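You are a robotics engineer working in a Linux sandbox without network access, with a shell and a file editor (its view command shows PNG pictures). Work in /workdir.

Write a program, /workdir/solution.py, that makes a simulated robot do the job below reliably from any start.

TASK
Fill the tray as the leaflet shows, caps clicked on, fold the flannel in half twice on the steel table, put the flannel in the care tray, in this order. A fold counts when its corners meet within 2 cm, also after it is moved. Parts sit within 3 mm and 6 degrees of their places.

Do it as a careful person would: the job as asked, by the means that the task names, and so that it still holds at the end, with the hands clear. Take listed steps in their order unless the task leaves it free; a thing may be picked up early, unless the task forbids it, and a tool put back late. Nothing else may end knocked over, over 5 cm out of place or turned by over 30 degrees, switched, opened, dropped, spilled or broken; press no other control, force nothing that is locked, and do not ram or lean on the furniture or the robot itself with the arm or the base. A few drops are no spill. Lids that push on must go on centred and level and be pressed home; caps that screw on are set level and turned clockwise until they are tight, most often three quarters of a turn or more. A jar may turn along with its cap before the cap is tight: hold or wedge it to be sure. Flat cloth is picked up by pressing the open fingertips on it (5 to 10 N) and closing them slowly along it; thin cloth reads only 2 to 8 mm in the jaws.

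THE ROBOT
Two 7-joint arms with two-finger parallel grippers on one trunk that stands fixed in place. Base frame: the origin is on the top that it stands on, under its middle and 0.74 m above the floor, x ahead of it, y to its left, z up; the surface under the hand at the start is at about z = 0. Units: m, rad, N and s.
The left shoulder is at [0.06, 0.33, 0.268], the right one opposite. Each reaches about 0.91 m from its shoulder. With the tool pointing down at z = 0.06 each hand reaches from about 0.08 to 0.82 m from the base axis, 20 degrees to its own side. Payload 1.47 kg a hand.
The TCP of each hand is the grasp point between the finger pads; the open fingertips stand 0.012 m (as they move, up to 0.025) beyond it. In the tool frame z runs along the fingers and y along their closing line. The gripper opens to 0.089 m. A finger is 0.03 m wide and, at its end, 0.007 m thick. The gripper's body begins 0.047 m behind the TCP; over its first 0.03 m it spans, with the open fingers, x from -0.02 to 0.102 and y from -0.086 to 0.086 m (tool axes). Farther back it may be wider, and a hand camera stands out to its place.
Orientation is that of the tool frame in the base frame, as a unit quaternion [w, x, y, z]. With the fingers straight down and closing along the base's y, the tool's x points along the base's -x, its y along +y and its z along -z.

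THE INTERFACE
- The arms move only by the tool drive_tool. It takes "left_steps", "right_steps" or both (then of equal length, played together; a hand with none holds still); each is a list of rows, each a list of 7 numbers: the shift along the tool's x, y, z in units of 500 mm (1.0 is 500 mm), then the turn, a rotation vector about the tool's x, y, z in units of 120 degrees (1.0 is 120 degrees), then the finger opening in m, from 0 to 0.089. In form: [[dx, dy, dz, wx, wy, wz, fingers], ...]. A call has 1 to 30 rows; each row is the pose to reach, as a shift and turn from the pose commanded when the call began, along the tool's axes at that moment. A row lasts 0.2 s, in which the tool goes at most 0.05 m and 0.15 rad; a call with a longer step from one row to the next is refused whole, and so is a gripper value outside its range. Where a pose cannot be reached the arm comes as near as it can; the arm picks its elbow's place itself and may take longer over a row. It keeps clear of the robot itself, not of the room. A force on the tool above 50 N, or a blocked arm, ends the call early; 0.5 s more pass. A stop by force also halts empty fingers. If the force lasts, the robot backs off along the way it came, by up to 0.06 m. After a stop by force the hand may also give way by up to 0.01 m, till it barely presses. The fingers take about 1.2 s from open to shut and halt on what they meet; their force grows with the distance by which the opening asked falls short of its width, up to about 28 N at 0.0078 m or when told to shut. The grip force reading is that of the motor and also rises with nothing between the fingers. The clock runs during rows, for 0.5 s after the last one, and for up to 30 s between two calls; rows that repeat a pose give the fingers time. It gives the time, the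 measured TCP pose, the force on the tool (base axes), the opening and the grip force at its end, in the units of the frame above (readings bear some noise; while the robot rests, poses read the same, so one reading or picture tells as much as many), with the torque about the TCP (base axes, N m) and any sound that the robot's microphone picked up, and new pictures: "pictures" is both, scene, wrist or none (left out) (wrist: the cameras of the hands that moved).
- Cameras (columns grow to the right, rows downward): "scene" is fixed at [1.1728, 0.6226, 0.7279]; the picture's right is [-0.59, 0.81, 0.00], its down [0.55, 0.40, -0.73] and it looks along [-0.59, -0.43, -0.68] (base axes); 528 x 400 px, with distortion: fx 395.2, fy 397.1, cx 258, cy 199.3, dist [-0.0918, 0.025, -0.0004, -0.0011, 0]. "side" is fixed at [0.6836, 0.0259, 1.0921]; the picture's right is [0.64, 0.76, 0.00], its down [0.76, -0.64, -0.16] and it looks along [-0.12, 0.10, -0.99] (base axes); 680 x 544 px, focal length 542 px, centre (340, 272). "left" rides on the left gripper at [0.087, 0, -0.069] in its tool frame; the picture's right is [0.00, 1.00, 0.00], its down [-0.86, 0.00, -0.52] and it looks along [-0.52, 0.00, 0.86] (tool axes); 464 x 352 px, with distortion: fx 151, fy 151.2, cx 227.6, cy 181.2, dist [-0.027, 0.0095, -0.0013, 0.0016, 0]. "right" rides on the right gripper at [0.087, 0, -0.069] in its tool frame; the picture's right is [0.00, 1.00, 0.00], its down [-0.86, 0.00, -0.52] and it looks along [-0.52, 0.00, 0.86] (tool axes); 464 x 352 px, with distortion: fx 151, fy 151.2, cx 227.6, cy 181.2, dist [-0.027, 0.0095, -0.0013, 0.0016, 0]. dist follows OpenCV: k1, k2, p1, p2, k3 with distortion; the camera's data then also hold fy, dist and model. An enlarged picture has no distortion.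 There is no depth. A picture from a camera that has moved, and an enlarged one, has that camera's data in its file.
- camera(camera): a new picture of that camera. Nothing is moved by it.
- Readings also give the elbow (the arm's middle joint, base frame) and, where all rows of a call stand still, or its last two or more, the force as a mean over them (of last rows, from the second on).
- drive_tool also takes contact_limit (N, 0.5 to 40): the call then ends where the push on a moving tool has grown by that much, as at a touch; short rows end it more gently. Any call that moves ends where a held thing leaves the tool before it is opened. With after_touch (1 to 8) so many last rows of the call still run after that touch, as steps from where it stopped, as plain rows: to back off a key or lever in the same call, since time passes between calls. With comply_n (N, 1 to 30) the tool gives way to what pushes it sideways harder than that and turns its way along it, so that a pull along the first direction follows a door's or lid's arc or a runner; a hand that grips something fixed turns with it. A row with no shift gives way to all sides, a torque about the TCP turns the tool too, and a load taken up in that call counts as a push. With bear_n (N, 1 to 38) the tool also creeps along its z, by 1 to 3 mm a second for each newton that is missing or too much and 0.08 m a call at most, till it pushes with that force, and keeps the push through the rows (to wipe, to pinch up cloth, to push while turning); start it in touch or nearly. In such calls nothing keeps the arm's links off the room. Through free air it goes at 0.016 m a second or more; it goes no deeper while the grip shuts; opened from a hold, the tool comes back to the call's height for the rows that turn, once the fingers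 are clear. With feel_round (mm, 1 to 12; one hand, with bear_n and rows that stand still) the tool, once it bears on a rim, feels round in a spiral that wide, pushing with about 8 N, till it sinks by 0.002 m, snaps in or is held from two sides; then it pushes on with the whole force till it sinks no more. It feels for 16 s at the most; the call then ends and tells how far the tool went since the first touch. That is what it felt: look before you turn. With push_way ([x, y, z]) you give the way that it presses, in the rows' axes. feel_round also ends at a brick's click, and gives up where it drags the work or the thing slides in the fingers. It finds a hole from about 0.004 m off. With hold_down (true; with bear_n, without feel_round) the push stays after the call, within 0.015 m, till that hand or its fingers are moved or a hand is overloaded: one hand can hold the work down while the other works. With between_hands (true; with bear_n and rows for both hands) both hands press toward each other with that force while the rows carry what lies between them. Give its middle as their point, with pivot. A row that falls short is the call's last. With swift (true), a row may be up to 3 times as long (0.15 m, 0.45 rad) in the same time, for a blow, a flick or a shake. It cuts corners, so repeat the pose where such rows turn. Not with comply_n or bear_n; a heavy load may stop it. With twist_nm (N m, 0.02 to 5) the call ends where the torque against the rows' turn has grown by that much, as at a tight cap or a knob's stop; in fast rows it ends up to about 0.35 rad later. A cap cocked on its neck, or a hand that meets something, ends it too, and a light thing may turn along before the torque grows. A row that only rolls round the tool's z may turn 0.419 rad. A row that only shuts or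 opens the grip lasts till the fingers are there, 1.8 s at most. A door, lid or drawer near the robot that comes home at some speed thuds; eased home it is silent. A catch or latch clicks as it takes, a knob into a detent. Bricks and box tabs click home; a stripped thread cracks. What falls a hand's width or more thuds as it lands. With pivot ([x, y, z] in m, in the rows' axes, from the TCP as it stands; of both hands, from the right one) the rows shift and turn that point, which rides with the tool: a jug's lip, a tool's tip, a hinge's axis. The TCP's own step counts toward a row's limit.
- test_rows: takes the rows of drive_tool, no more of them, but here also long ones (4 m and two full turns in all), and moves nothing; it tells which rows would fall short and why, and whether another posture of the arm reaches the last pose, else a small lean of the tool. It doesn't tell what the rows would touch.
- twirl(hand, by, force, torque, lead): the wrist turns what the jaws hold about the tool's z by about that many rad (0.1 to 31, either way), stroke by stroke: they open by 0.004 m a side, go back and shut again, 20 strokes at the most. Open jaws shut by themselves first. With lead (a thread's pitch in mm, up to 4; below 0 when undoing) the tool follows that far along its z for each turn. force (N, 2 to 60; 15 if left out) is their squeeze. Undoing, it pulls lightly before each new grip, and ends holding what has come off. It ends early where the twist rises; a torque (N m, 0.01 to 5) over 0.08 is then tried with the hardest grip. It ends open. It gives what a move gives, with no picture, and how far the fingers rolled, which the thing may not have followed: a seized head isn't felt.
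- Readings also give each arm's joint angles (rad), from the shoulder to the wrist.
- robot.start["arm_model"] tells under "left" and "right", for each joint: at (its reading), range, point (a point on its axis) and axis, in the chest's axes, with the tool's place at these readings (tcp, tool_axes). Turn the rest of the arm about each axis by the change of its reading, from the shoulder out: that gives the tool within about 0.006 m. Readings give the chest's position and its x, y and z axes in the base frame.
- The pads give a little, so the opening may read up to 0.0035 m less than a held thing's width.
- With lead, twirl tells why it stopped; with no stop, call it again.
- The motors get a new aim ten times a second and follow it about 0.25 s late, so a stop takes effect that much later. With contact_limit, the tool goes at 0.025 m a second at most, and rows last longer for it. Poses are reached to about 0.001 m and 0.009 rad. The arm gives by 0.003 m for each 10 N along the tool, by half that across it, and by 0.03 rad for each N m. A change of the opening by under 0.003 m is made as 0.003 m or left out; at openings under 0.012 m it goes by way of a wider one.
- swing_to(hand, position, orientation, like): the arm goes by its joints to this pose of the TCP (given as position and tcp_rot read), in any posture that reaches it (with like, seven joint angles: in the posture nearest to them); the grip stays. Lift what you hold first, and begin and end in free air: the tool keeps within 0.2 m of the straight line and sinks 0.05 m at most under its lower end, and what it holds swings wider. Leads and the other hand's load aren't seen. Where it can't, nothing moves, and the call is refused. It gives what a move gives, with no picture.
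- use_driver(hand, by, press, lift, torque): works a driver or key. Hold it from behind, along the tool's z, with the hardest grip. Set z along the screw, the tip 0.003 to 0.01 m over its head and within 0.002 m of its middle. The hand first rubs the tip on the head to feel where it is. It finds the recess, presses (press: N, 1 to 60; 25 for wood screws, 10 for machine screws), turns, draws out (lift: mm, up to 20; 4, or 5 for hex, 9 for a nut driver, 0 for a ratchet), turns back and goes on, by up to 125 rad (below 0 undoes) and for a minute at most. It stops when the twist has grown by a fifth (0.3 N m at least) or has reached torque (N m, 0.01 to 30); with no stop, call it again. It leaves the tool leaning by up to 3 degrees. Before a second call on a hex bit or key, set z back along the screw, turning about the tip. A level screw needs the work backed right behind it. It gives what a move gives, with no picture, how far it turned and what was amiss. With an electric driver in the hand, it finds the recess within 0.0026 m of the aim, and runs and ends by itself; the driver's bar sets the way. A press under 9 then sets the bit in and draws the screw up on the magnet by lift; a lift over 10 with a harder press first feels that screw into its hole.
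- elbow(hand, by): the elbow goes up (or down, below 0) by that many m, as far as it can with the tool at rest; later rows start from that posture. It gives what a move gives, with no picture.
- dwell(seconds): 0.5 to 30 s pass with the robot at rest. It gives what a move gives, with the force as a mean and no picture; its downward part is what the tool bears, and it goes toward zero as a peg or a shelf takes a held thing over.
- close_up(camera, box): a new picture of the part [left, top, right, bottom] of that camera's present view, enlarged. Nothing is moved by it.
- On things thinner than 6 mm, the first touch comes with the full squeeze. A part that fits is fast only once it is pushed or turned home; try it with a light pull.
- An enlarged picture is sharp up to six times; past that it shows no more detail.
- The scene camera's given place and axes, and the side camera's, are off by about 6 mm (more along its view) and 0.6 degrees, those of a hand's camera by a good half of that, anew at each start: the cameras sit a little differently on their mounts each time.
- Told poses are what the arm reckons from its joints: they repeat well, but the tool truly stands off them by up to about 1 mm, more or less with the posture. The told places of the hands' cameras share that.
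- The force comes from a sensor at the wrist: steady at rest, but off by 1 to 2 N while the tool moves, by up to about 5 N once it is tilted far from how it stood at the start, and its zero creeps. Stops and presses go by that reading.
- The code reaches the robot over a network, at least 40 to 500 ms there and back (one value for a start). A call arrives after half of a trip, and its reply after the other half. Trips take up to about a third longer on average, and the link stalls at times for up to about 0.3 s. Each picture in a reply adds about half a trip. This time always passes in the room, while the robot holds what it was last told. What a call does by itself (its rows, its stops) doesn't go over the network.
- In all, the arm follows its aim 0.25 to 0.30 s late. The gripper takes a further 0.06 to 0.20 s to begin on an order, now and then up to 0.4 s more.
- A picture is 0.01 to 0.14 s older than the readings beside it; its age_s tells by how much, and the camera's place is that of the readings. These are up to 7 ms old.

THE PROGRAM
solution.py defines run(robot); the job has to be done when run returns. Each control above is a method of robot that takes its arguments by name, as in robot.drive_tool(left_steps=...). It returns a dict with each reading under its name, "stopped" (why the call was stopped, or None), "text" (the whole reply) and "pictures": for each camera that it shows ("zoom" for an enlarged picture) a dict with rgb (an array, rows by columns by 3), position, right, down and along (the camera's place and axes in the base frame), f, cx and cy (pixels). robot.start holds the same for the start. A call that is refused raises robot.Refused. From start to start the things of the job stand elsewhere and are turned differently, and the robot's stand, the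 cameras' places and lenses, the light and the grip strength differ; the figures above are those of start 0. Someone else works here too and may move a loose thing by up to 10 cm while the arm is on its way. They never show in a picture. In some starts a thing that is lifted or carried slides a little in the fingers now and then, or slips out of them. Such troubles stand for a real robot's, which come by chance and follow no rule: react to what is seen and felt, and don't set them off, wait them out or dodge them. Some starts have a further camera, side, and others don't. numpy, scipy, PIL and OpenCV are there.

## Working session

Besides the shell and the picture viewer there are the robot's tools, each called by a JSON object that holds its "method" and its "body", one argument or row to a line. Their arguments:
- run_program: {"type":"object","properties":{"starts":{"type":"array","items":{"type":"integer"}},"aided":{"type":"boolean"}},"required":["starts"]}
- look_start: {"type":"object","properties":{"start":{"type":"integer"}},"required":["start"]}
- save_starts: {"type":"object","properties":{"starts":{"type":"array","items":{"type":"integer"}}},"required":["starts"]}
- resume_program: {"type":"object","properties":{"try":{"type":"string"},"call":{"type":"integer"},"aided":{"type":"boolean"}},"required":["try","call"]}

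Start 0 reads:
t: 0.0
left_position: [0.3508, 0.302, 0.3399]
left_tcp_rot: [0.0, 0.0, 1.0, 0.0]
left_force: [0.0, 0.0, 0.0]
left_torque: [0.0, 0.0, 0.0]
left_width: 0.0888
left_grip_force: 0.1
left_joint angles: [0.744, -0.724, -0.431, 2.269, -0.279, 1.55, -2.723]
left_elbow: [-0.042, 0.4531, 0.5189]
right_position: [0.4586, -0.0616, 0.2418]
right_tcp_rot: [-0.002, 0.004, 1.0, 0.002]
right_force: [0.0, 0.0, 0.0]
right_torque: [0.0, 0.0, 0.0]
right_width: 0.0888
right_grip_force: 0.1
right_joint angles: [0.504, 0.028, 0.087, 1.969, 0.003, 1.147, -2.543]
right_elbow: [0.1108, -0.2969, 0.5589]
chest position: [-0.0001, 0.0001, 0.268]
chest axes: [[1.0, 0.0, 0.0], [0.0, 1.0, 0.0], [0.0, 0.0, 1.0]]
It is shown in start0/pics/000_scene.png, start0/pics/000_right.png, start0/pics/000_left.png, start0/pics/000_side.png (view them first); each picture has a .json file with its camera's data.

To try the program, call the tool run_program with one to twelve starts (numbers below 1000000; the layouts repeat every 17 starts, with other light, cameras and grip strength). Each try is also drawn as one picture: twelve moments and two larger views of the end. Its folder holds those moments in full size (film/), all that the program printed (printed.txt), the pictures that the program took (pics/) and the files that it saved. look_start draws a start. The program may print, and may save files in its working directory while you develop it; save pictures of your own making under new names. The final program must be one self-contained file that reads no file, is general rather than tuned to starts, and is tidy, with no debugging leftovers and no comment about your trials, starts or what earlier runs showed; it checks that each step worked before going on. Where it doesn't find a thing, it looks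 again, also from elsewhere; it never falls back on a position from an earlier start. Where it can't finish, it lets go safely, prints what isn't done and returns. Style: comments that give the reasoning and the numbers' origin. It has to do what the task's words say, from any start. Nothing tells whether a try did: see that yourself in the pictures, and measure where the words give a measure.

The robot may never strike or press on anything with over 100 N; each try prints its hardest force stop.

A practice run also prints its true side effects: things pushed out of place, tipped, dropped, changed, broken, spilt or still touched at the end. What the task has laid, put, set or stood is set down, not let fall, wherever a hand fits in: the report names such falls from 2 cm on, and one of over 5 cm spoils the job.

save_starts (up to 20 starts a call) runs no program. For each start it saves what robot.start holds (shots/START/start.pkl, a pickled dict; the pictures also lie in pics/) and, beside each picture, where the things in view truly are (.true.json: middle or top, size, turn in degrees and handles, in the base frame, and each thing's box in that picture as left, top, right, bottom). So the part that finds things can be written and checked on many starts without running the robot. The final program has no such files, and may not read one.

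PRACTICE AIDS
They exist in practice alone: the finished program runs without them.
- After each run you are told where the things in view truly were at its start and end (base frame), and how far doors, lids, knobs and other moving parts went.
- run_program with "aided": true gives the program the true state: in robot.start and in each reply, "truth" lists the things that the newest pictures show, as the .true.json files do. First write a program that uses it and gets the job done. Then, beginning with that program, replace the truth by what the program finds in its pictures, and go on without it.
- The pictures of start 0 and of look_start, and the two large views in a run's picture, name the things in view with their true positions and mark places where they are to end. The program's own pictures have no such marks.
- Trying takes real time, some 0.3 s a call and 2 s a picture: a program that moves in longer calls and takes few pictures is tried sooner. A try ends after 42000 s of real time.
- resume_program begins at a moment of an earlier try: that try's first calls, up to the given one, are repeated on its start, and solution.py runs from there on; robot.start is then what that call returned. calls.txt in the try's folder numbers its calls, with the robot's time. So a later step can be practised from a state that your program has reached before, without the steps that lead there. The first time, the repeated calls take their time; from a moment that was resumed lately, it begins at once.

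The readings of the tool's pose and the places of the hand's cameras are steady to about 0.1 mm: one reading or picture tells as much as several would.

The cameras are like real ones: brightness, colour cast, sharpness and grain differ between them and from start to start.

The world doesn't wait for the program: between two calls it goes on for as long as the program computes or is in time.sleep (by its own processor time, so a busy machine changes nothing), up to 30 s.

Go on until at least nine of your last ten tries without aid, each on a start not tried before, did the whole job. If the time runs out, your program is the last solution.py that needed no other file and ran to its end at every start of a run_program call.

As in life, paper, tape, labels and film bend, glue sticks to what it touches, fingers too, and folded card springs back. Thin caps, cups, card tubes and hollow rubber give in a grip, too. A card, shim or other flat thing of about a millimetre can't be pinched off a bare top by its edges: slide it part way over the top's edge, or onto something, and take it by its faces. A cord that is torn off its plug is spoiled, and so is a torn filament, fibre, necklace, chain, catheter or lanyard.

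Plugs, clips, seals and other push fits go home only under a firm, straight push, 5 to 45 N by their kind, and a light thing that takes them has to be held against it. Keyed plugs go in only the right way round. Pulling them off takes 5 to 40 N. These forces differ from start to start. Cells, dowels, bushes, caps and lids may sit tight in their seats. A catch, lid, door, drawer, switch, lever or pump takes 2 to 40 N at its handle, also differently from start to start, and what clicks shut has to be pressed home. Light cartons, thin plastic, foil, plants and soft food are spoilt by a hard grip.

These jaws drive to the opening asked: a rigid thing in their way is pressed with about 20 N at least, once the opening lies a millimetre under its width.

```bash
cd /workdir; ls -laR . | head -50; for f in start0/pics/*.json; do echo $f; cat $f; echo; done; nproc; free -g; python3 -V
```

```text
.:
total 16
drwxr-xr-x  4 agent agent 4096 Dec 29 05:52 .
drwxr-xr-x 22 root  root  4096 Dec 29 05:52 ..
drwxr-xr-x  2 agent agent 4096 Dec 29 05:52 pics
drwxr-xr-x  3 agent agent 4096 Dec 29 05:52 start0

./pics:
total 8
drwxr-xr-x 2 agent agent 4096 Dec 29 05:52 .
drwxr-xr-x 4 agent agent 4096 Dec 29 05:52 ..

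./start0:
total 12
drwxr-xr-x 3 agent agent 4096 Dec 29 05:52 .
drwxr-xr-x 4 agent agent 4096 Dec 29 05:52 ..
drwxr-xr-x 2 agent agent 4096 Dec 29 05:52 pics

./start0/pics:
total 1308
drwxr-xr-x 2 agent agent   4096 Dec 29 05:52 .
drwxr-xr-x 3 agent agent   4096 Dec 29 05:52 ..
-rw-r--r-- 1 agent agent    274 Jan  1  1970 000_left.json
-rw-r--r-- 1 agent agent 240094 Jan  1  1970 000_left.png
-rw-r--r-- 1 agent agent    273 Jan  1  1970 000_right.json
-rw-r--r-- 1 agent agent 267838 Jan  1  1970 000_right.png
-rw-r--r-- 1 agent agent    276 Jan  1  1970 000_scene.json
-rw-r--r-- 1 agent agent 343440 Jan  1  1970 000_scene.png
-rw-r--r-- 1 agent agent    196 Jan  1  1970 000_side.json
-rw-r--r-- 1 agent agent 454698 Jan  1  1970 000_side.png
start0/pics/000_left.json
{"position": [0.2643, 0.3024, 0.4094], "right": [0.0003, 1.0, -0.0012], "down": [0.8557, 0.0004, 0.5174], "along": [0.5174, -0.0012, -0.8557], "f": 151.0, "cx": 227.6, "cy": 181.2, "fy": 151.2, "dist": [-0.027, 0.0095, -0.0013, 0.0016, 0], "model": "radial", "age_s": 0.134}
start0/pics/000_right.json
{"position": [0.3716, -0.0616, 0.3114], "right": [0.0091, 1.0, 0.0023], "down": [0.8575, -0.009, 0.5145], "along": [0.5144, -0.0027, -0.8575], "f": 151.0, "cx": 227.6, "cy": 181.2, "fy": 151.2, "dist": [-0.027, 0.0095, -0.0013, 0.0016, 0], "model": "radial", "age_s": 0.12}
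start0/pics/000_scene.json
{"position": [1.1728, 0.6226, 0.7279], "right": [-0.588, 0.8089, 0.0], "down": [0.5506, 0.4002, -0.7325], "along": [-0.5925, -0.4307, -0.6807], "f": 395.2, "cx": 258.0, "cy": 199.3, "fy": 397.1, "dist": [-0.0918, 0.025, -0.0004, -0.0011, 0], "model": "radial", "age_s": 0.116}
start0/pics/000_side.json
{"position": [0.6836, 0.0259, 1.0921], "right": [0.6442, 0.7649, 0.0], "down": [0.7554, -0.6362, -0.1568], "along": [-0.1199, 0.101, -0.9876], "f": 541.6, "cx": 340.0, "cy": 272.0, "age_s": 0.113}
2
               total        used        free      shared  buff/cache   available
Mem:               3           0           3           0           0           3
Swap:              0           0           0
Python 3.13.15
```

View /workdir/start0/pics/000_scene.png

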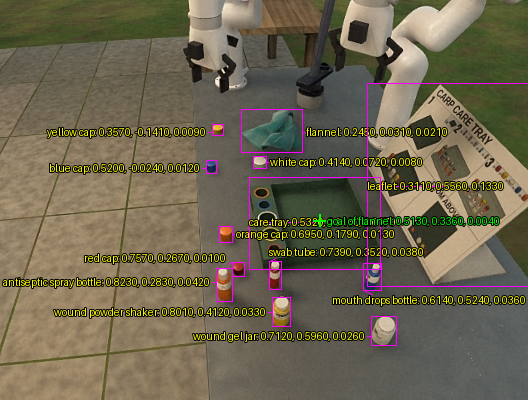

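View /workdir/start0/pics/000_side.png

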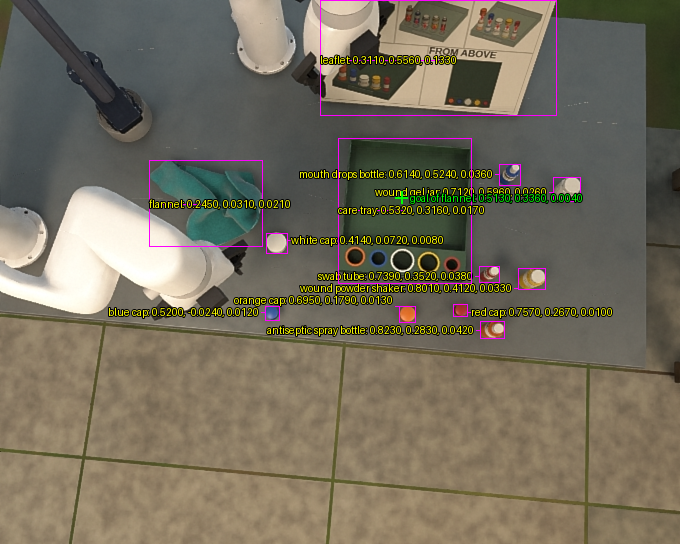

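View /workdir/start0/pics/000_right.png

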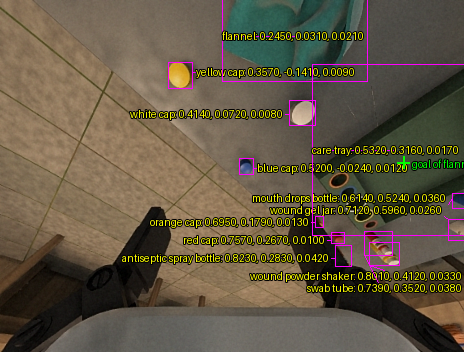

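View /workdir/start0/pics/000_left.png

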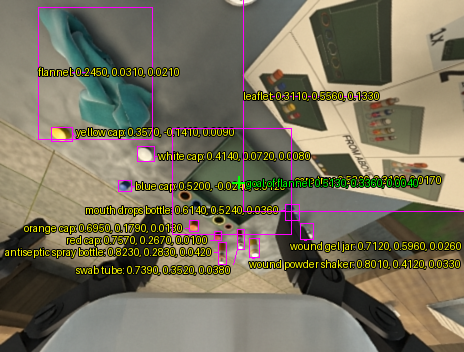

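{"method": "save_starts", "body": {
  "starts": [0,1,2,3,4,5,6,7,8,9,10,11,12,13,14,15,16]
}}

```text
shots/0: start.pkl, pics/000_scene.true.json, pics/000_right.true.json, pics/000_left.true.json, pics/000_side.true.json
shots/1: start.pkl, pics/000_scene.true.json, pics/000_right.true.json, pics/000_left.true.json, pics/000_side.true.json
shots/2: start.pkl, pics/000_scene.true.json, pics/000_right.true.json, pics/000_left.true.json, pics/000_side.true.json
shots/3: start.pkl, pics/000_scene.true.json, pics/000_right.true.json, pics/000_left.true.json, pics/000_side.true.json
shots/4: start.pkl, pics/000_scene.true.json, pics/000_right.true.json, pics/000_left.true.json, pics/000_side.true.json
shots/5: start.pkl, pics/000_scene.true.json, pics/000_right.true.json, pics/000_left.true.json, pics/000_side.true.json
shots/6: start.pkl, pics/000_scene.true.json, pics/000_right.true.json, pics/000_left.true.json, pics/000_side.true.json
shots/7: start.pkl, pics/000_scene.true.json, pics/000_right.true.json, pics/000_left.true.json, pics/000_side.true.json
shots/8: start.pkl, pics/000_scene.true.json, pics/000_right.true.json, pics/000_left.true.json, pics/000_side.true.json
shots/9: start.pkl, pics/000_scene.true.json, pics/000_right.true.json, pics/000_left.true.json, pics/000_side.true.json
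shots/10: start.pkl, pics/000_scene.true.json, pics/000_right.true.json, pics/000_left.true.json, pics/000_side.true.json
shots/11: start.pkl, pics/000_scene.true.json, pics/000_right.true.json, pics/000_left.true.json, pics/000_side.true.json
shots/12: start.pkl, pics/000_scene.true.json, pics/000_right.true.json, pics/000_left.true.json, pics/000_side.true.json
shots/13: start.pkl, pics/000_scene.true.json, pics/000_right.true.json, pics/000_left.true.json, pics/000_side.true.json
shots/14: start.pkl, pics/000_scene.true.json, pics/000_right.true.json, pics/000_left.true.json, pics/000_side.true.json
shots/15: start.pkl, pics/000_scene.true.json, pics/000_right.true.json, pics/000_left.true.json, pics/000_side.true.json
shots/16: start.pkl, pics/000_scene.true.json, pics/000_right.true.json, pics/000_left.true.json, pics/000_side.true.json
```

```bash
cd /workdir; ls shots/*/pics | head -60; cat shots/0/pics/000_scene.true.json; echo; python3 -c "
import pickle
d=pickle.load(open('shots/0/start.pkl','rb'))
for k,v in d.items():
    if k=='pictures':
        for c,p in v.items(): print(c,{a:(b if a!='rgb' else b.shape) for a,b in p.items()})
    else: print(k,':',v)
"; pip list 2>/dev/null
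```

```text
shots/0/pics:
000_left.json
000_left.png
000_left.true.json
000_right.json
000_right.png
000_right.true.json
000_scene.json
000_scene.png
000_scene.true.json
000_side.json
000_side.png
000_side.true.json

shots/1/pics:
000_left.json
000_left.png
000_left.true.json
000_right.json
000_right.png
000_right.true.json
000_scene.json
000_scene.png
000_scene.true.json
000_side.json
000_side.png
000_side.true.json

shots/10/pics:
000_left.json
000_left.png
000_left.true.json
000_right.json
000_right.png
000_right.true.json
000_scene.json
000_scene.png
000_scene.true.json
000_side.json
000_side.png
000_side.true.json

shots/11/pics:
000_left.json
000_left.png
000_left.true.json
000_right.json
000_right.png
000_right.true.json
000_scene.json
000_scene.png
000_scene.true.json
000_side.json
000_side.png
000_side.true.json

shots/12/pics:
000_left.json
000_left.png
000_left.true.json
{"time_s": 0.0, "things": [{"name": "antiseptic spray bottle", "centre": [0.823, 0.283, 0.042], "size": [0.03, 0.03, 0.084], "yaw": -81.0, "tilt": 0, "foot_top_z": [0.0, 0.084], "box": [216, 268, 232, 301]}, {"name": "mouth drops bottle", "centre": [0.614, 0.524, 0.036], "size": [0.026, 0.026, 0.072], "yaw": 22.0, "tilt": 0, "foot_top_z": [0.0, 0.072], "box": [363, 263, 381, 290]}, {"name": "wound gel jar", "centre": [0.712, 0.596, 0.026], "size": [0.038, 0.038, 0.052], "yaw": 56.0, "tilt": 0, "foot_top_z": [0.0, 0.052], "box": [371, 316, 396, 345]}, {"name": "wound powder shaker", "centre": [0.801, 0.412, 0.033], "size": [0.034, 0.034, 0.066], "yaw": 138.0, "tilt": 0, "foot_top_z": [0.0, 0.066], "box": [272, 297, 290, 326]}, {"name": "swab tube", "centre": [0.739, 0.352, 0.038], "size": [0.022, 0.022, 0.076], "yaw": -35.0, "tilt": 0, "foot_top_z": [0.0, 0.076], "box": [269, 261, 281, 289]},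 {"name": "orange cap", "centre": [0.695, 0.179, 0.013], "size": [0.03, 0.03, 0.026], "yaw": 151.0, "tilt": 0, "foot_top_z": [0.0, 0.026], "box": [219, 226, 232, 242]}, {"name": "blue cap", "centre": [0.52, -0.024, 0.012], "size": [0.026, 0.026, 0.024], "yaw": 20.0, "tilt": 0, "foot_top_z": [0.0, 0.024], "box": [206, 160, 216, 173]}, {"name": "white cap", "centre": [0.414, 0.072, 0.008], "size": [0.04, 0.04, 0.016], "yaw": 113.0, "tilt": 0, "foot_top_z": [0.0, 0.016], "box": [253, 156, 266, 168]}, {"name": "yellow cap", "centre": [0.357, -0.141, 0.009], "size": [0.034, 0.034, 0.018], "yaw": 44.0, "tilt": 0, "foot_top_z": [0.0, 0.018], "box": [212, 124, 223, 135]}, {"name": "red cap", "centre": [0.757, 0.267, 0.01], "size": [0.024, 0.024, 0.02], "yaw": -94.0, "tilt": 0, "foot_top_z": [0.0, 0.02], "box": [232, 262, 244, 276]}, {"name": "flannel", "centre": [0.245, 0.031, 0.021], "corners": [[0.135, -0.04, 0.012], [0.322, -0.071, 0.003], [0.359, 0.075, 0.045], [0.265, 0.125, 0.003]], "top_z": 0.058, "own_corners": [[0.175, -0.036, 0.003], [0.222, 0.057, 0.003], [0.247, 0.084, 0.058], [0.322, -0.071, 0.003]], "lies_open": 0.3, "box": [241, 109, 302, 152]}, {"name": "steel table", "top": [0.322, 0.244, 0.0], "size": [1.34, 0.69], "yaw": 45.0}, {"name": "care tray inside", "top": [0.513, 0.336, 0.004], "size": [0.24, 0.21], "yaw": 45.0}, {"name": "leaflet", "centre": [0.311, 0.556, 0.133], "size": [0.42, 0.193, 0.265], "yaw": 45.0, "tilt": 0, "foot_top_z": [0.0, 0.265], "box": [367, 83, 533, 286]}, {"name": "care tray", "centre": [0.532, 0.316, 0.017], "size": [0.25, 0.275, 0.034], "yaw": 45.0, "tilt": 0, "foot_top_z": [0.0, 0.034], "box": [249, 177, 380, 269]}]}
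stopped : None
text : t: 0.0
left_position: [0.3508, 0.302, 0.3399]
left_tcp_rot: [0.0, 0.0, 1.0, 0.0]
left_force: [0.0, 0.0, 0.0]
left_torque: [0.0, 0.0, 0.0]
left_width: 0.0888
left_grip_force: 0.1
left_joint angles: [0.744, -0.724, -0.431, 2.269, -0.279, 1.55, -2.723]
left_elbow: [-0.042, 0.4531, 0.5189]
right_position: [0.4586, -0.0616, 0.2418]
right_tcp_rot: [-0.002, 0.004, 1.0, 0.002]
right_force: [0.0, 0.0, 0.0]
right_torque: [0.0, 0.0, 0.0]
right_width: 0.0888
right_grip_force: 0.1
right_joint angles: [0.504, 0.028, 0.087, 1.969, 0.003, 1.147, -2.543]
right_elbow: [0.1108, -0.2969, 0.5589]
chest position: [-0.0001, 0.0001, 0.268]
chest axes: [[1.0, 0.0, 0.0], [0.0, 1.0, 0.0], [0.0, 0.0, 1.0]]
t : 0.0
left_position : [0.3508, 0.302, 0.3399]
left_tcp_rot : [0.0, 0.0, 1.0, 0.0]
left_force : [0.0, 0.0, 0.0]
left_torque : [0.0, 0.0, 0.0]
left_width : 0.0888
left_grip_force : 0.1
left_joint angles : [0.744, -0.724, -0.431, 2.269, -0.279, 1.55, -2.723]
left_elbow : [-0.042, 0.4531, 0.5189]
right_position : [0.4586, -0.0616, 0.2418]
right_tcp_rot : [-0.002, 0.004, 1.0, 0.002]
right_force : [0.0, 0.0, 0.0]
right_torque : [0.0, 0.0, 0.0]
right_width : 0.0888
right_grip_force : 0.1
right_joint angles : [0.504, 0.028, 0.087, 1.969, 0.003, 1.147, -2.543]
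right_elbow : [0.1108, -0.2969, 0.5589]
chest position : [-0.0001, 0.0001, 0.268]
chest axes : [[1.0, 0.0, 0.0], [0.0, 1.0, 0.0], [0.0, 0.0, 1.0]]
scene {'position': array([1.1728, 0.6226, 0.7279]), 'right': array([-0.588 ,  0.8089,  0.    ]), 'down': array([ 0.5506,  0.4002, -0.7325]), 'along': array([-0.5925, -0.4307, -0.6807]), 'f': 395.2, 'cx': 258.0, 'cy': 199.3, 'fy': 397.1, 'dist': array([-0.0918,  0.025 , -0.0004, -0.0011,  0.    ]), 'model': 'radial', 'age_s': 0.116, 'rgb': (400, 528, 3)}
right {'position': array([ 0.3716, -0.0616,  0.3114]), 'right': array([0.0091, 1.    , 0.0023]), 'down': array([ 0.8575, -0.009 ,  0.5145]), 'along': array([ 0.5144, -0.0027, -0.8575]), 'f': 151.0, 'cx': 227.6, 'cy': 181.2, 'fy': 151.2, 'dist': array([-0.027 ,  0.0095, -0.0013,  0.0016,  0.    ]), 'model': 'radial', 'age_s': 0.12, 'rgb': (352, 464, 3)}
left {'position': array([0.2643, 0.3024, 0.4094]), 'right': array([ 3.0e-04,  1.0e+00, -1.2e-03]), 'down': array([8.557e-01, 4.000e-04, 5.174e-01]), 'along': array([ 0.5174, -0.0012, -0.8557]), 'f': 151.0, 'cx': 227.6, 'cy': 181.2, 'fy': 151.2, 'dist': array([-0.027 ,  0.0095, -0.0013,  0.0016,  0.    ]), 'model': 'radial', 'age_s': 0.134, 'rgb': (352, 464, 3)}
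side {'position': array([0.6836, 0.0259, 1.0921]), 'right': array([0.6442, 0.7649, 0.    ]), 'down': array([ 0.7554, -0.6362, -0.1568]), 'along': array([-0.1199,  0.101 , -0.9876]), 'f': 541.6, 'cx': 340.0, 'cy': 272.0, 'age_s': 0.113, 'rgb': (544, 680, 3)}
arm_model : {'left': {'at': [0.74438, -0.72379, -0.43022, 2.2684, -0.27978, 1.55038, -2.72236], 'range': [[-3.05433, 3.05433], [-2.02458, 2.05949], [-3.05433, 3.05433], [-0.05236, 3.15905], [-3.05433, 3.05433], [-1.65806, 3.10669], [-3.05433, 3.05433]], 'point': [[0.06, 0.33, 0.0], [0.06, 0.33, 0.0], [-0.0827, 0.4615, 0.2196], [-0.0416, 0.4533, 0.2512], [0.2813, 0.333, 0.3188], [0.2813, 0.333, 0.3188], [0.3508, 0.302, 0.2218]], 'axis': [[0.0, 0.0, -1.0], [0.6775, 0.7355, 0.0], [0.4871, -0.4486, -0.7493], [0.3859, 0.8802, -0.2762], [-0.9133, 0.4067, 0.0201], [0.4068, 0.9135, -0.0001], [-0.0003, 0.0002, 1.0]], 'slides': [False, False, False, False, False, False, False], 'tcp': [0.3508, 0.302, 0.072], 'tool_axes': [[-1.0, -0.0002, -0.0003], [-0.0002, 1.0, -0.0002], [0.0003, -0.0002, -1.0]]}, 'right': {'at': [0.50405, 0.02758, 0.08727, 1.96838, 0.00262, 1.14633, -2.54277], 'range': [[-3.05433, 3.05433], [-2.02458, 2.05949], [-3.05433, 3.05433], [-0.05236, 3.15905], [-3.05433, 3.05433], [-1.65806, 3.10669], [-3.05433, 3.05433]], 'point': [[0.06, -0.33, 0.0], [0.06, -0.33, 0.0], [0.0671, -0.3261, 0.2929], [0.1107, -0.2968, 0.2915], [0.3961, -0.1049, 0.2208], [0.3961, -0.1049, 0.2208], [0.459, -0.0623, 0.1238]], 'axis': [[0.0, 0.0, 1.0], [-0.483, 0.8756, 0.0], [0.0242, 0.0134, 0.9996], [-0.5575, 0.8302, 0.0024], [0.7558, 0.5087, -0.4124], [-0.5565, 0.8308, 0.0049], [-0.0033, 0.0037, -1.0]], 'slides': [False, False, False, False, False, False, False], 'tcp': [0.4585, -0.0617, -0.026], 'tool_axes': [[-1.0, 0.0086, 0.0033], [0.0086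, 1.0, 0.0036], [-0.0033, 0.0037, -1.0]]}}
```

```bash
cd /workdir; mkdir -p w; cat > w/mont.py <<'E'
import sys,cv2,numpy as np
def mont(files,out,cols=3,scale=1.0,labels=None):
    ims=[cv2.imread(f) if isinstance(f,str) else f for f in files]
    ims=[cv2.resize(i,None,fx=scale,fy=scale,interpolation=cv2.INTER_CUBIC if scale>1 else cv2.INTER_AREA) for i in ims]
    h=max(i.shape[0] for i in ims);w=max(i.shape[1] for i in ims)
    rows=(len(ims)+cols-1)//cols
    M=np.zeros((rows*h,cols*w,3),np.uint8)
    for k,i in enumerate(ims):
        r,c=divmod(k,cols);M[r*h:r*h+i.shape[0],c*w:c*w+i.shape[1]]=i
        t=labels[k] if labels else (files[k][-40:] if isinstance(files[k],str) else str(k))
        cv2.putText(M,t,(c*w+3,r*h+14),0,0.45,(0,255,255),1)
    cv2.imwrite(out,M)
if __name__=='__main__':
    mont(sys.argv[4:],sys.argv[1],int(sys.argv[2]),float(sys.argv[3]))
E
python3 w/mont.py w/m1.png 3 1 shots/{0,1,2,3,4,5,6,7,8}/pics/000_scene.png; python3 w/mont.py w/m2.png 3 1 shots/{9,10,11,12,13,14,15,16}/pics/000_scene.png
python3 - <<'E'
import json,glob,pickle
for s in range(17):
    d=pickle.load(open(f'/workdir/shots/{s}/start.pkl','rb'))
    th={}
    for f in glob.glob(f'/workdir/shots/{s}/pics/*.true.json'):
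        for t in json.load(open(f))['things']: th[t['name']]=t
    print(s,list(d['pictures']),d['left_position'],d['right_position'],d['chest position'])
    print('   ','; '.join(f"{n.replace('wound ','').replace(' bottle','').replace('antiseptic ','')} {(t.get('centre') or t.get('top'))[:2]}"+(f" y{t['yaw']} {t['size']}" if n in('care tray','steel table','leaflet') else '') for n,t in th.items() if n!='care tray inside'))
E
```

```text
0 ['scene', 'right', 'left', 'side'] [0.3508, 0.302, 0.3399] [0.4586, -0.0616, 0.2418] [-0.0001, 0.0001, 0.268]
    spray [0.823, 0.283]; mouth drops [0.614, 0.524]; gel jar [0.712, 0.596]; powder shaker [0.801, 0.412]; swab tube [0.739, 0.352]; orange cap [0.695, 0.179]; blue cap [0.52, -0.024]; white cap [0.414, 0.072]; yellow cap [0.357, -0.141]; red cap [0.757, 0.267]; flannel [0.245, 0.031]; steel table [0.322, 0.244] y45.0 [1.34, 0.69]; leaflet [0.311, 0.556] y45.0 [0.42, 0.193, 0.265]; care tray [0.532, 0.316] y45.0 [0.25, 0.275, 0.034]
1 ['scene', 'right', 'left', 'side'] [0.438, 0.468, 0.2943] [0.4627, 0.0104, 0.2968] [0.0, 0.0, 0.2681]
    spray [0.781, 0.289]; mouth drops [0.684, 0.411]; gel jar [0.746, 0.341]; powder shaker [0.662, 0.643]; swab tube [0.639, 0.468]; orange cap [0.399, -0.066]; blue cap [0.396, 0.066]; white cap [0.475, 0.062]; yellow cap [0.574, 0.066]; red cap [0.61, 0.138]; flannel [0.28, -0.085]; steel table [0.322, 0.244] y45.0 [1.34, 0.69]; leaflet [0.321, 0.545] y45.0 [0.42, 0.193, 0.265]; care tray [0.517, 0.313] y-142.0 [0.25, 0.275, 0.034]
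2 ['scene', 'right', 'left', 'side'] [0.4226, 0.3989, 0.3479] [0.4621, 0.0252, 0.3226] [0.0, -0.0001, 0.268]
    spray [0.715, 0.514]; mouth drops [0.543, 0.5]; gel jar [0.57, 0.446]; powder shaker [0.834, 0.405]; swab tube [0.625, 0.37]; orange cap [0.676, 0.386]; blue cap [0.726, 0.344]; white cap [0.639, 0.123]; yellow cap [0.578, 0.025]; red cap [0.716, 0.232]; flannel [0.32, -0.075]; steel table [0.322, 0.244] y45.0 [1.34, 0.69]; leaflet [0.369, 0.562] y46.0 [0.42, 0.193, 0.265]; care tray [0.464, 0.232] y144.0 [0.25, 0.275, 0.034]
3 ['scene', 'right', 'left', 'side'] [0.4123, 0.4532, 0.337] [0.4626, -0.0096, 0.3158] [0.0001, 0.0, 0.2679]
    spray [0.777, 0.538]; mouth drops [0.68, 0.198]; gel jar [0.798, 0.446]; powder shaker [0.591, 0.531]; swab tube [0.713, 0.44]; orange cap [0.413, 0.036]; blue cap [0.492, 0.111]; white cap [0.32, 0.167]; yellow cap [0.531, 0.018]; red cap [0.58, 0.041]; flannel [0.258, 0.002]; steel table [0.322, 0.244] y45.0 [1.34, 0.69]; leaflet [0.297, 0.515] y57.0 [0.42, 0.193, 0.265]; care tray [0.532, 0.316] y45.0 [0.25, 0.275, 0.034]
4 ['scene', 'right', 'left', 'side'] [0.4383, 0.3677, 0.3006] [0.4622, -0.0215, 0.3285] [0.0002, -0.0001, 0.2682]
    spray [0.654, 0.381]; mouth drops [0.612, 0.446]; gel jar [0.701, 0.441]; powder shaker [0.617, 0.532]; swab tube [0.578, 0.479]; orange cap [0.796, 0.34]; blue cap [0.714, 0.309]; white cap [0.485, 0.049]; yellow cap [0.423, -0.033]; red cap [0.72, 0.103]; flannel [0.285, -0.106]; steel table [0.322, 0.173] y45.0 [1.34, 0.69]; leaflet [0.365, 0.489] y47.0 [0.42, 0.193, 0.265]; care tray [0.532, 0.246] y45.0 [0.25, 0.275, 0.034]
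5 ['scene', 'right', 'left', 'side'] [0.2493, 0.683, 0.3518] [0.3908, -0.0373, 0.3298] [0.0001, -0.0, 0.2681]
    spray [0.703, 0.221]; mouth drops [0.761, 0.439]; gel jar [0.733, 0.564]; powder shaker [0.65, 0.479]; swab tube [0.777, 0.341]; orange cap [0.388, 0.077]; blue cap [0.415, -0.09]; white cap [0.466, 0.065]; yellow cap [0.594, 0.133]; red cap [0.539, 0.101]; flannel [0.241, 0.012]; steel table [0.322, 0.244] y45.0 [1.34, 0.69]; leaflet [0.306, 0.561] y39.0 [0.42, 0.193, 0.265]
6 ['scene', 'right', 'left', 'side'] [0.3478, 0.3058, 0.3379] [0.3826, -0.0823, 0.2966] [0.0, 0.0, 0.268]
    spray [0.764, 0.228]; mouth drops [0.722, 0.327]; gel jar [0.769, 0.447]; powder shaker [0.594, 0.497]; swab tube [0.609, 0.418]; orange cap [0.73, 0.12]; blue cap [0.44, -0.147]; white cap [0.441, -0.06]; yellow cap [0.473, 0.029]; red cap [0.62, 0.063]; flannel [0.274, -0.024]; steel table [0.322, 0.173] y45.0 [1.34, 0.69]; leaflet [0.34, 0.494] y41.0 [0.42, 0.193, 0.265]; care tray [0.532, 0.246] y45.0 [0.25, 0.275, 0.034]
7 ['scene', 'right', 'left', 'side'] [0.3705, 0.3818, 0.3202] [0.3871, 0.0625, 0.3273] [0.0, -0.0002, 0.2678]
    spray [0.727, 0.6]; mouth drops [0.706, 0.542]; gel jar [0.64, 0.591]; powder shaker [0.687, 0.462]; swab tube [0.713, 0.381]; orange cap [0.775, 0.337]; blue cap [0.768, 0.469]; white cap [0.612, 0.123]; yellow cap [0.469, 0.099]; red cap [0.783, 0.231]; flannel [0.291, -0.065]; steel table [0.322, 0.244] y45.0 [1.34, 0.69]; leaflet [0.327, 0.528] y34.0 [0.42, 0.193, 0.265]; care tray [0.532, 0.316] y45.0 [0.25, 0.275, 0.034]
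8 ['scene', 'right', 'left', 'side'] [0.2418, 0.687, 0.3304] [0.4621, 0.0015, 0.2885] [-0.0001, -0.0001, 0.268]
    spray [0.569, 0.536]; mouth drops [0.751, 0.321]; gel jar [0.773, 0.508]; powder shaker [0.663, 0.479]; swab tube [0.697, 0.212]; orange cap [0.392, 0.085]; blue cap [0.422, -0.138]; white cap [0.651, 0.147]; yellow cap [0.509, 0.101]; red cap [0.332, 0.157]; flannel [0.261, -0.042]; steel table [0.322, 0.244] y45.0 [1.34, 0.69]; leaflet [0.314, 0.529] y55.0 [0.42, 0.193, 0.265]; care tray [0.532, 0.316] y45.0 [0.25, 0.275, 0.034]
9 ['scene', 'right', 'left', 'side'] [0.4017, 0.4993, 0.3318] [0.389, 0.0479, 0.2956] [0.0, -0.0, 0.268]
    spray [0.666, 0.515]; mouth drops [0.578, 0.498]; gel jar [0.672, 0.221]; powder shaker [0.735, 0.278]; swab tube [0.624, 0.469]; orange cap [0.439, 0.132]; blue cap [0.363, 0.176]; white cap [0.374, 0.024]; yellow cap [0.507, 0.029]; red cap [0.522, 0.127]; flannel [0.215, -0.002]; steel table [0.286, 0.279] y45.0 [1.34, 0.69]; leaflet [0.328, 0.55] y42.0 [0.42, 0.193, 0.265]; care tray [0.497, 0.352] y45.0 [0.25, 0.275, 0.034]
10 ['scene', 'right', 'left', 'side'] [0.3975, 0.3452, 0.278] [0.4617, -0.0319, 0.3435] [0.0001, -0.0001, 0.268]
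    spray [0.627, 0.553]; mouth drops [0.703, 0.628]; gel jar [0.652, 0.217]; powder shaker [0.561, 0.575]; swab tube [0.788, 0.435]; orange cap [0.721, 0.3]; blue cap [0.363, 0.027]; white cap [0.41, -0.034]; yellow cap [0.463, 0.021]; red cap [0.356, 0.192]; flannel [0.229, 0.049]; steel table [0.286, 0.279] y45.0 [1.34, 0.69]; care tray [0.497, 0.352] y45.0 [0.25, 0.275, 0.034]; leaflet [0.306, 0.585] y37.0 [0.42, 0.193, 0.265]
11 ['scene', 'right', 'left', 'side'] [0.23, 0.6923, 0.2633] [0.4628, 0.0129, 0.3131] [-0.0, -0.0, 0.268]
    spray [0.652, 0.479]; mouth drops [0.752, 0.251]; gel jar [0.694, 0.434]; powder shaker [0.752, 0.53]; swab tube [0.637, 0.137]; orange cap [0.794, 0.36]; blue cap [0.852, 0.43]; white cap [0.721, 0.182]; yellow cap [0.587, 0.098]; red cap [0.342, 0.183]; flannel [0.257, -0.015]; steel table [0.322, 0.244] y45.0 [1.34, 0.69]; leaflet [0.297, 0.518] y58.0 [0.42, 0.193, 0.265]; care tray [0.532, 0.316] y45.0 [0.25, 0.275, 0.034]
12 ['scene', 'right', 'left', 'side'] [0.4607, 0.3944, 0.2909] [0.4624, 0.016, 0.2462] [0.0, 0.0001, 0.2681]
    spray [0.662, 0.192]; mouth drops [0.783, 0.526]; gel jar [0.746, 0.248]; powder shaker [0.703, 0.496]; swab tube [0.742, 0.44]; orange cap [0.712, 0.401]; blue cap [0.79, 0.328]; white cap [0.649, 0.118]; yellow cap [0.485, 0.128]; red cap [0.575, 0.119]; flannel [0.323, -0.04]; steel table [0.322, 0.244] y45.0 [1.34, 0.69]; leaflet [0.323, 0.49] y41.0 [0.42, 0.193, 0.265]; care tray [0.532, 0.316] y45.0 [0.25, 0.275, 0.034]
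13 ['scene', 'right', 'left', 'side'] [0.5017, 0.4167, 0.2638] [0.4606, -0.0459, 0.2512] [0.0, -0.0001, 0.2681]
    spray [0.696, 0.526]; mouth drops [0.724, 0.464]; gel jar [0.632, 0.393]; powder shaker [0.739, 0.391]; swab tube [0.708, 0.253]; orange cap [0.664, 0.046]; blue cap [0.749, 0.139]; white cap [0.397, -0.198]; yellow cap [0.451, -0.066]; red cap [0.696, 0.081]; flannel [0.253, -0.083]; steel table [0.322, 0.173] y45.0 [1.34, 0.69]; leaflet [0.376, 0.456] y45.0 [0.42, 0.193, 0.265]; care tray [0.501, 0.203] y-142.0 [0.25, 0.275, 0.034]
14 ['scene', 'right', 'left', 'side'] [0.3666, 0.2825, 0.3074] [0.3853, -0.0702, 0.3105] [0.0001, -0.0, 0.268]
    spray [0.763, 0.232]; mouth drops [0.751, 0.402]; gel jar [0.733, 0.114]; powder shaker [0.619, 0.419]; swab tube [0.747, 0.283]; orange cap [0.487, -0.034]; blue cap [0.667, 0.07]; white cap [0.347, 0.105]; yellow cap [0.609, 0.009]; red cap [0.524, 0.003]; flannel [0.238, -0.061]; steel table [0.322, 0.173] y45.0 [1.34, 0.69]; leaflet [0.333, 0.478] y37.0 [0.42, 0.193, 0.265]; care tray [0.532, 0.246] y45.0 [0.25, 0.275, 0.034]
15 ['scene', 'right', 'left', 'side'] [0.4604, 0.4468, 0.2444] [0.3904, 0.0307, 0.2927] [-0.0001, 0.0002, 0.2681]
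    spray [0.691, 0.483]; mouth drops [0.48, 0.486]; gel jar [0.743, 0.545]; powder shaker [0.602, 0.493]; swab tube [0.662, 0.353]; orange cap [0.757, 0.33]; blue cap [0.691, 0.191]; white cap [0.548, 0.018]; yellow cap [0.608, 0.07]; red cap [0.649, 0.128]; flannel [0.243, -0.001]; steel table [0.322, 0.244] y45.0 [1.34, 0.69]; leaflet [0.3, 0.528] y52.0 [0.42, 0.193, 0.265]; care tray [0.458, 0.25] y52.0 [0.25, 0.275, 0.034]
16 ['scene', 'right', 'left', 'side'] [0.4681, 0.4495, 0.259] [0.3869, -0.0598, 0.2898] [-0.0001, 0.0, 0.2678]
    spray [0.721, 0.366]; mouth drops [0.773, 0.294]; gel jar [0.685, 0.143]; powder shaker [0.64, 0.511]; swab tube [0.69, 0.576]; orange cap [0.747, 0.204]; blue cap [0.423, 0.01]; white cap [0.537, 0.044]; yellow cap [0.421, 0.079]; red cap [0.465, 0.141]; flannel [0.265, 0.037]; steel table [0.322, 0.244] y45.0 [1.34, 0.69]; leaflet [0.325, 0.533] y56.0 [0.42, 0.193, 0.265]; care tray [0.532, 0.316] y45.0 [0.25, 0.275, 0.034]
```

View /workdir/w/m1.png

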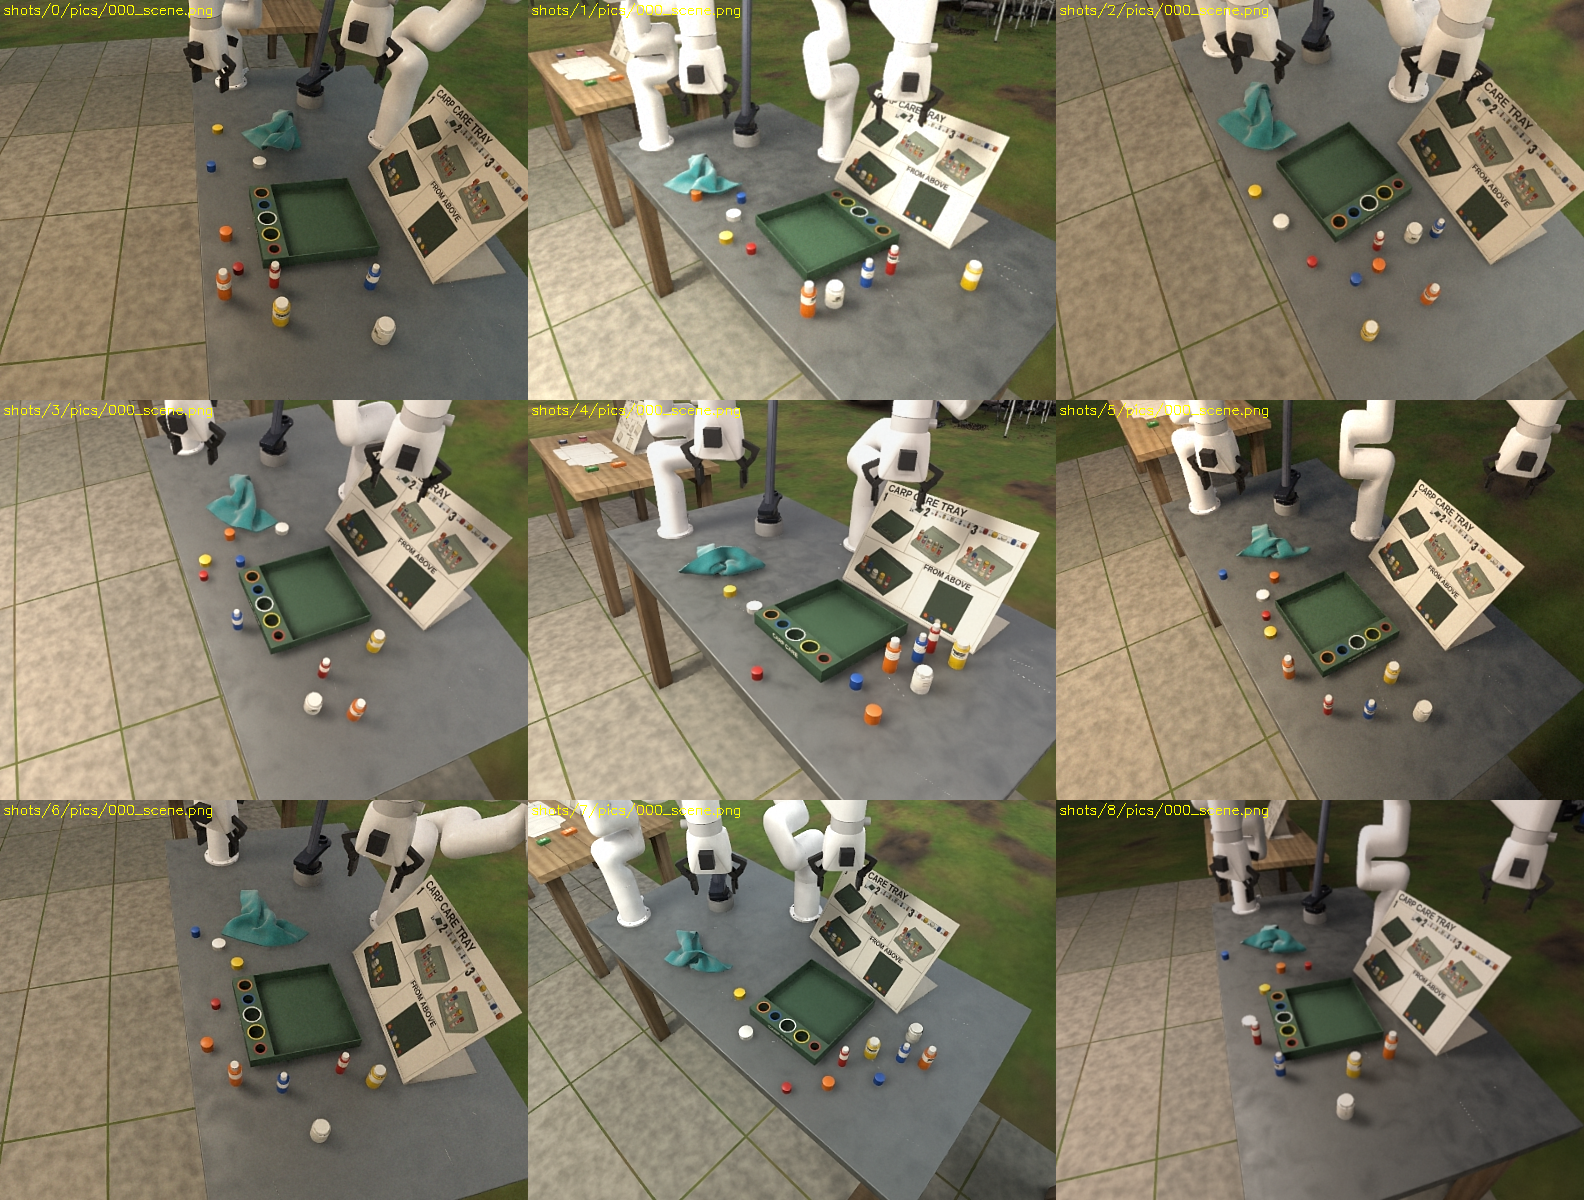

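View /workdir/w/m2.png

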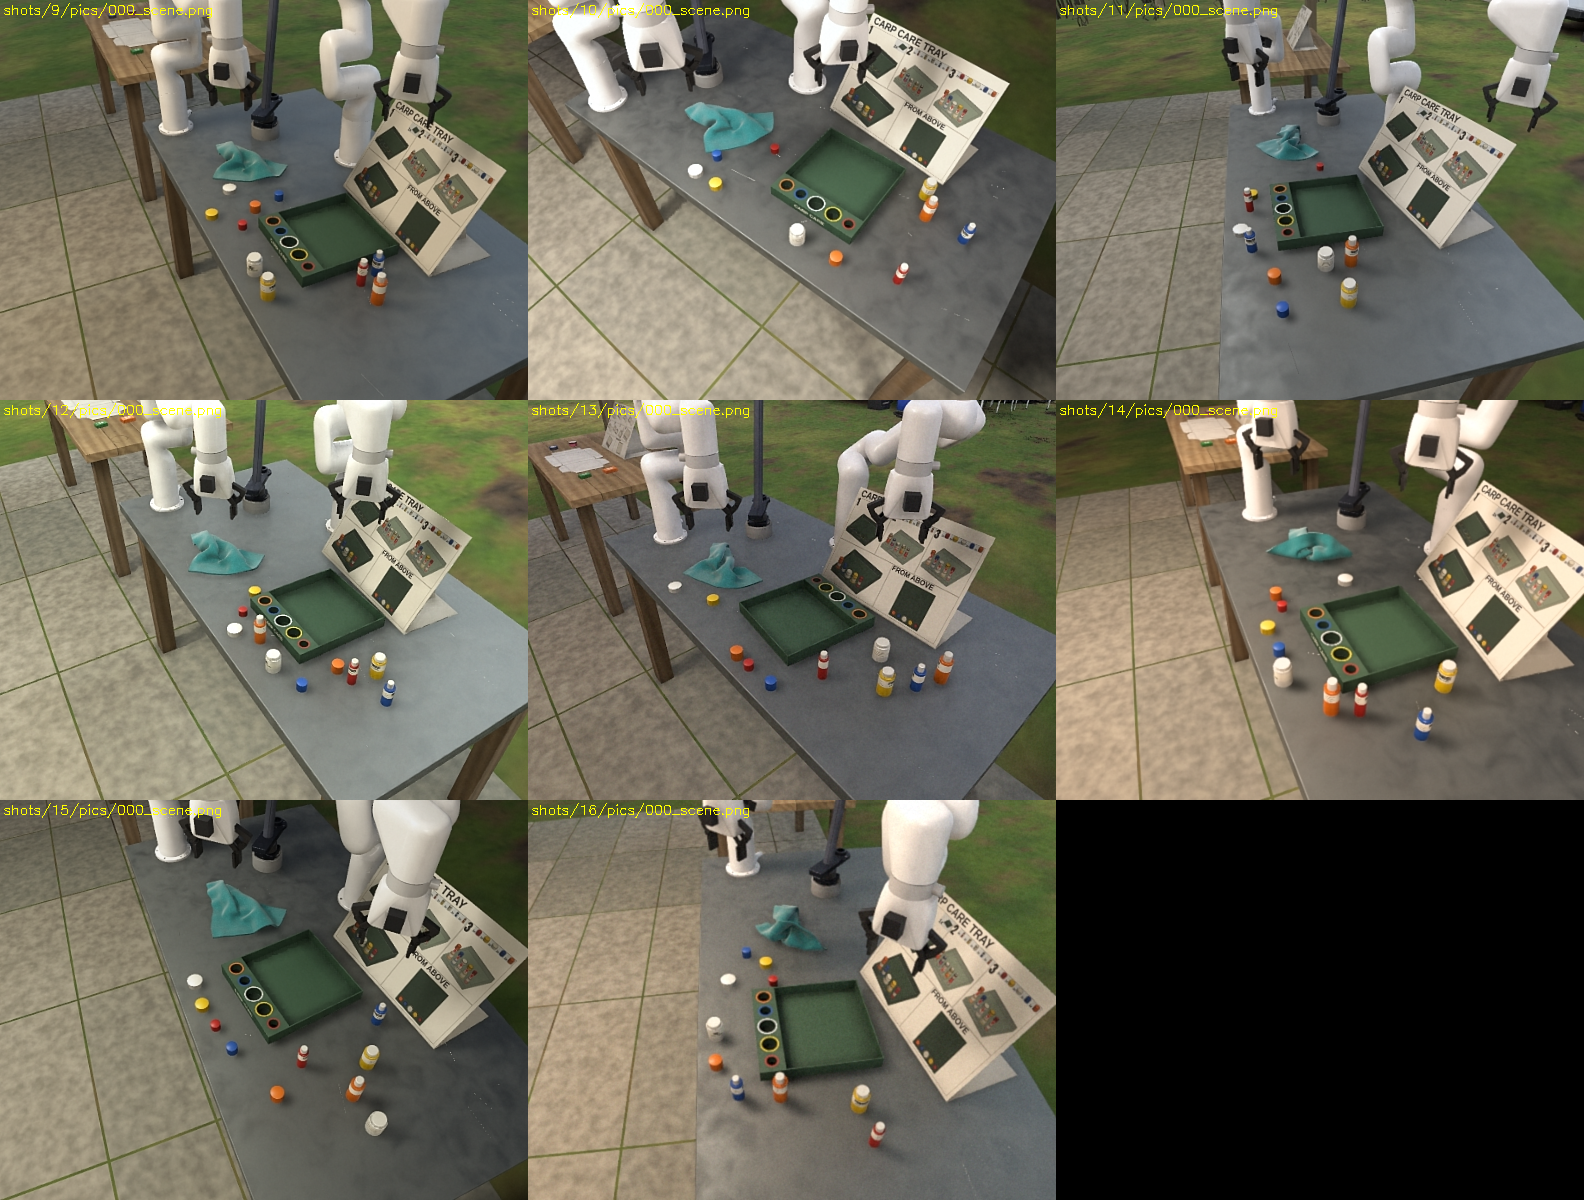

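```bash
cd /workdir; python3 w/mont.py w/m1.png 3 0.8 shots/{0,1,2,3,4,5,6,7,8}/pics/000_side.png
cat > solution.py <<'E'
import numpy as np
def run(robot):
    print([m for m in dir(robot) if not m.startswith('_')])
    r=robot.close_up(camera='scene',box=[360,80,528,290]); print(r['text']); print({k:(v if k!='rgb' else v.shape) for k,v in r['pictures']['zoom'].items()})
    r=robot.close_up(camera='side',box=[320,0,560,120])
    r=robot.close_up(camera='left',box=[240,0,464,220])
    r=robot.close_up(camera='scene',box=[200,170,410,350])
    r=robot.close_up(camera='scene',box=[230,90,320,170])
    r=robot.close_up(camera='side',box=[140,150,270,260])
    r=robot.close_up(camera='side',box=[330,230,560,350])
    r=robot.close_up(camera='right',box=[200,0,400,130]); print(r['text']); print({k:(v if k!='rgb' else v.shape) for k,v in r['pictures']['zoom'].items()})
E
```

```text
(no output)
```

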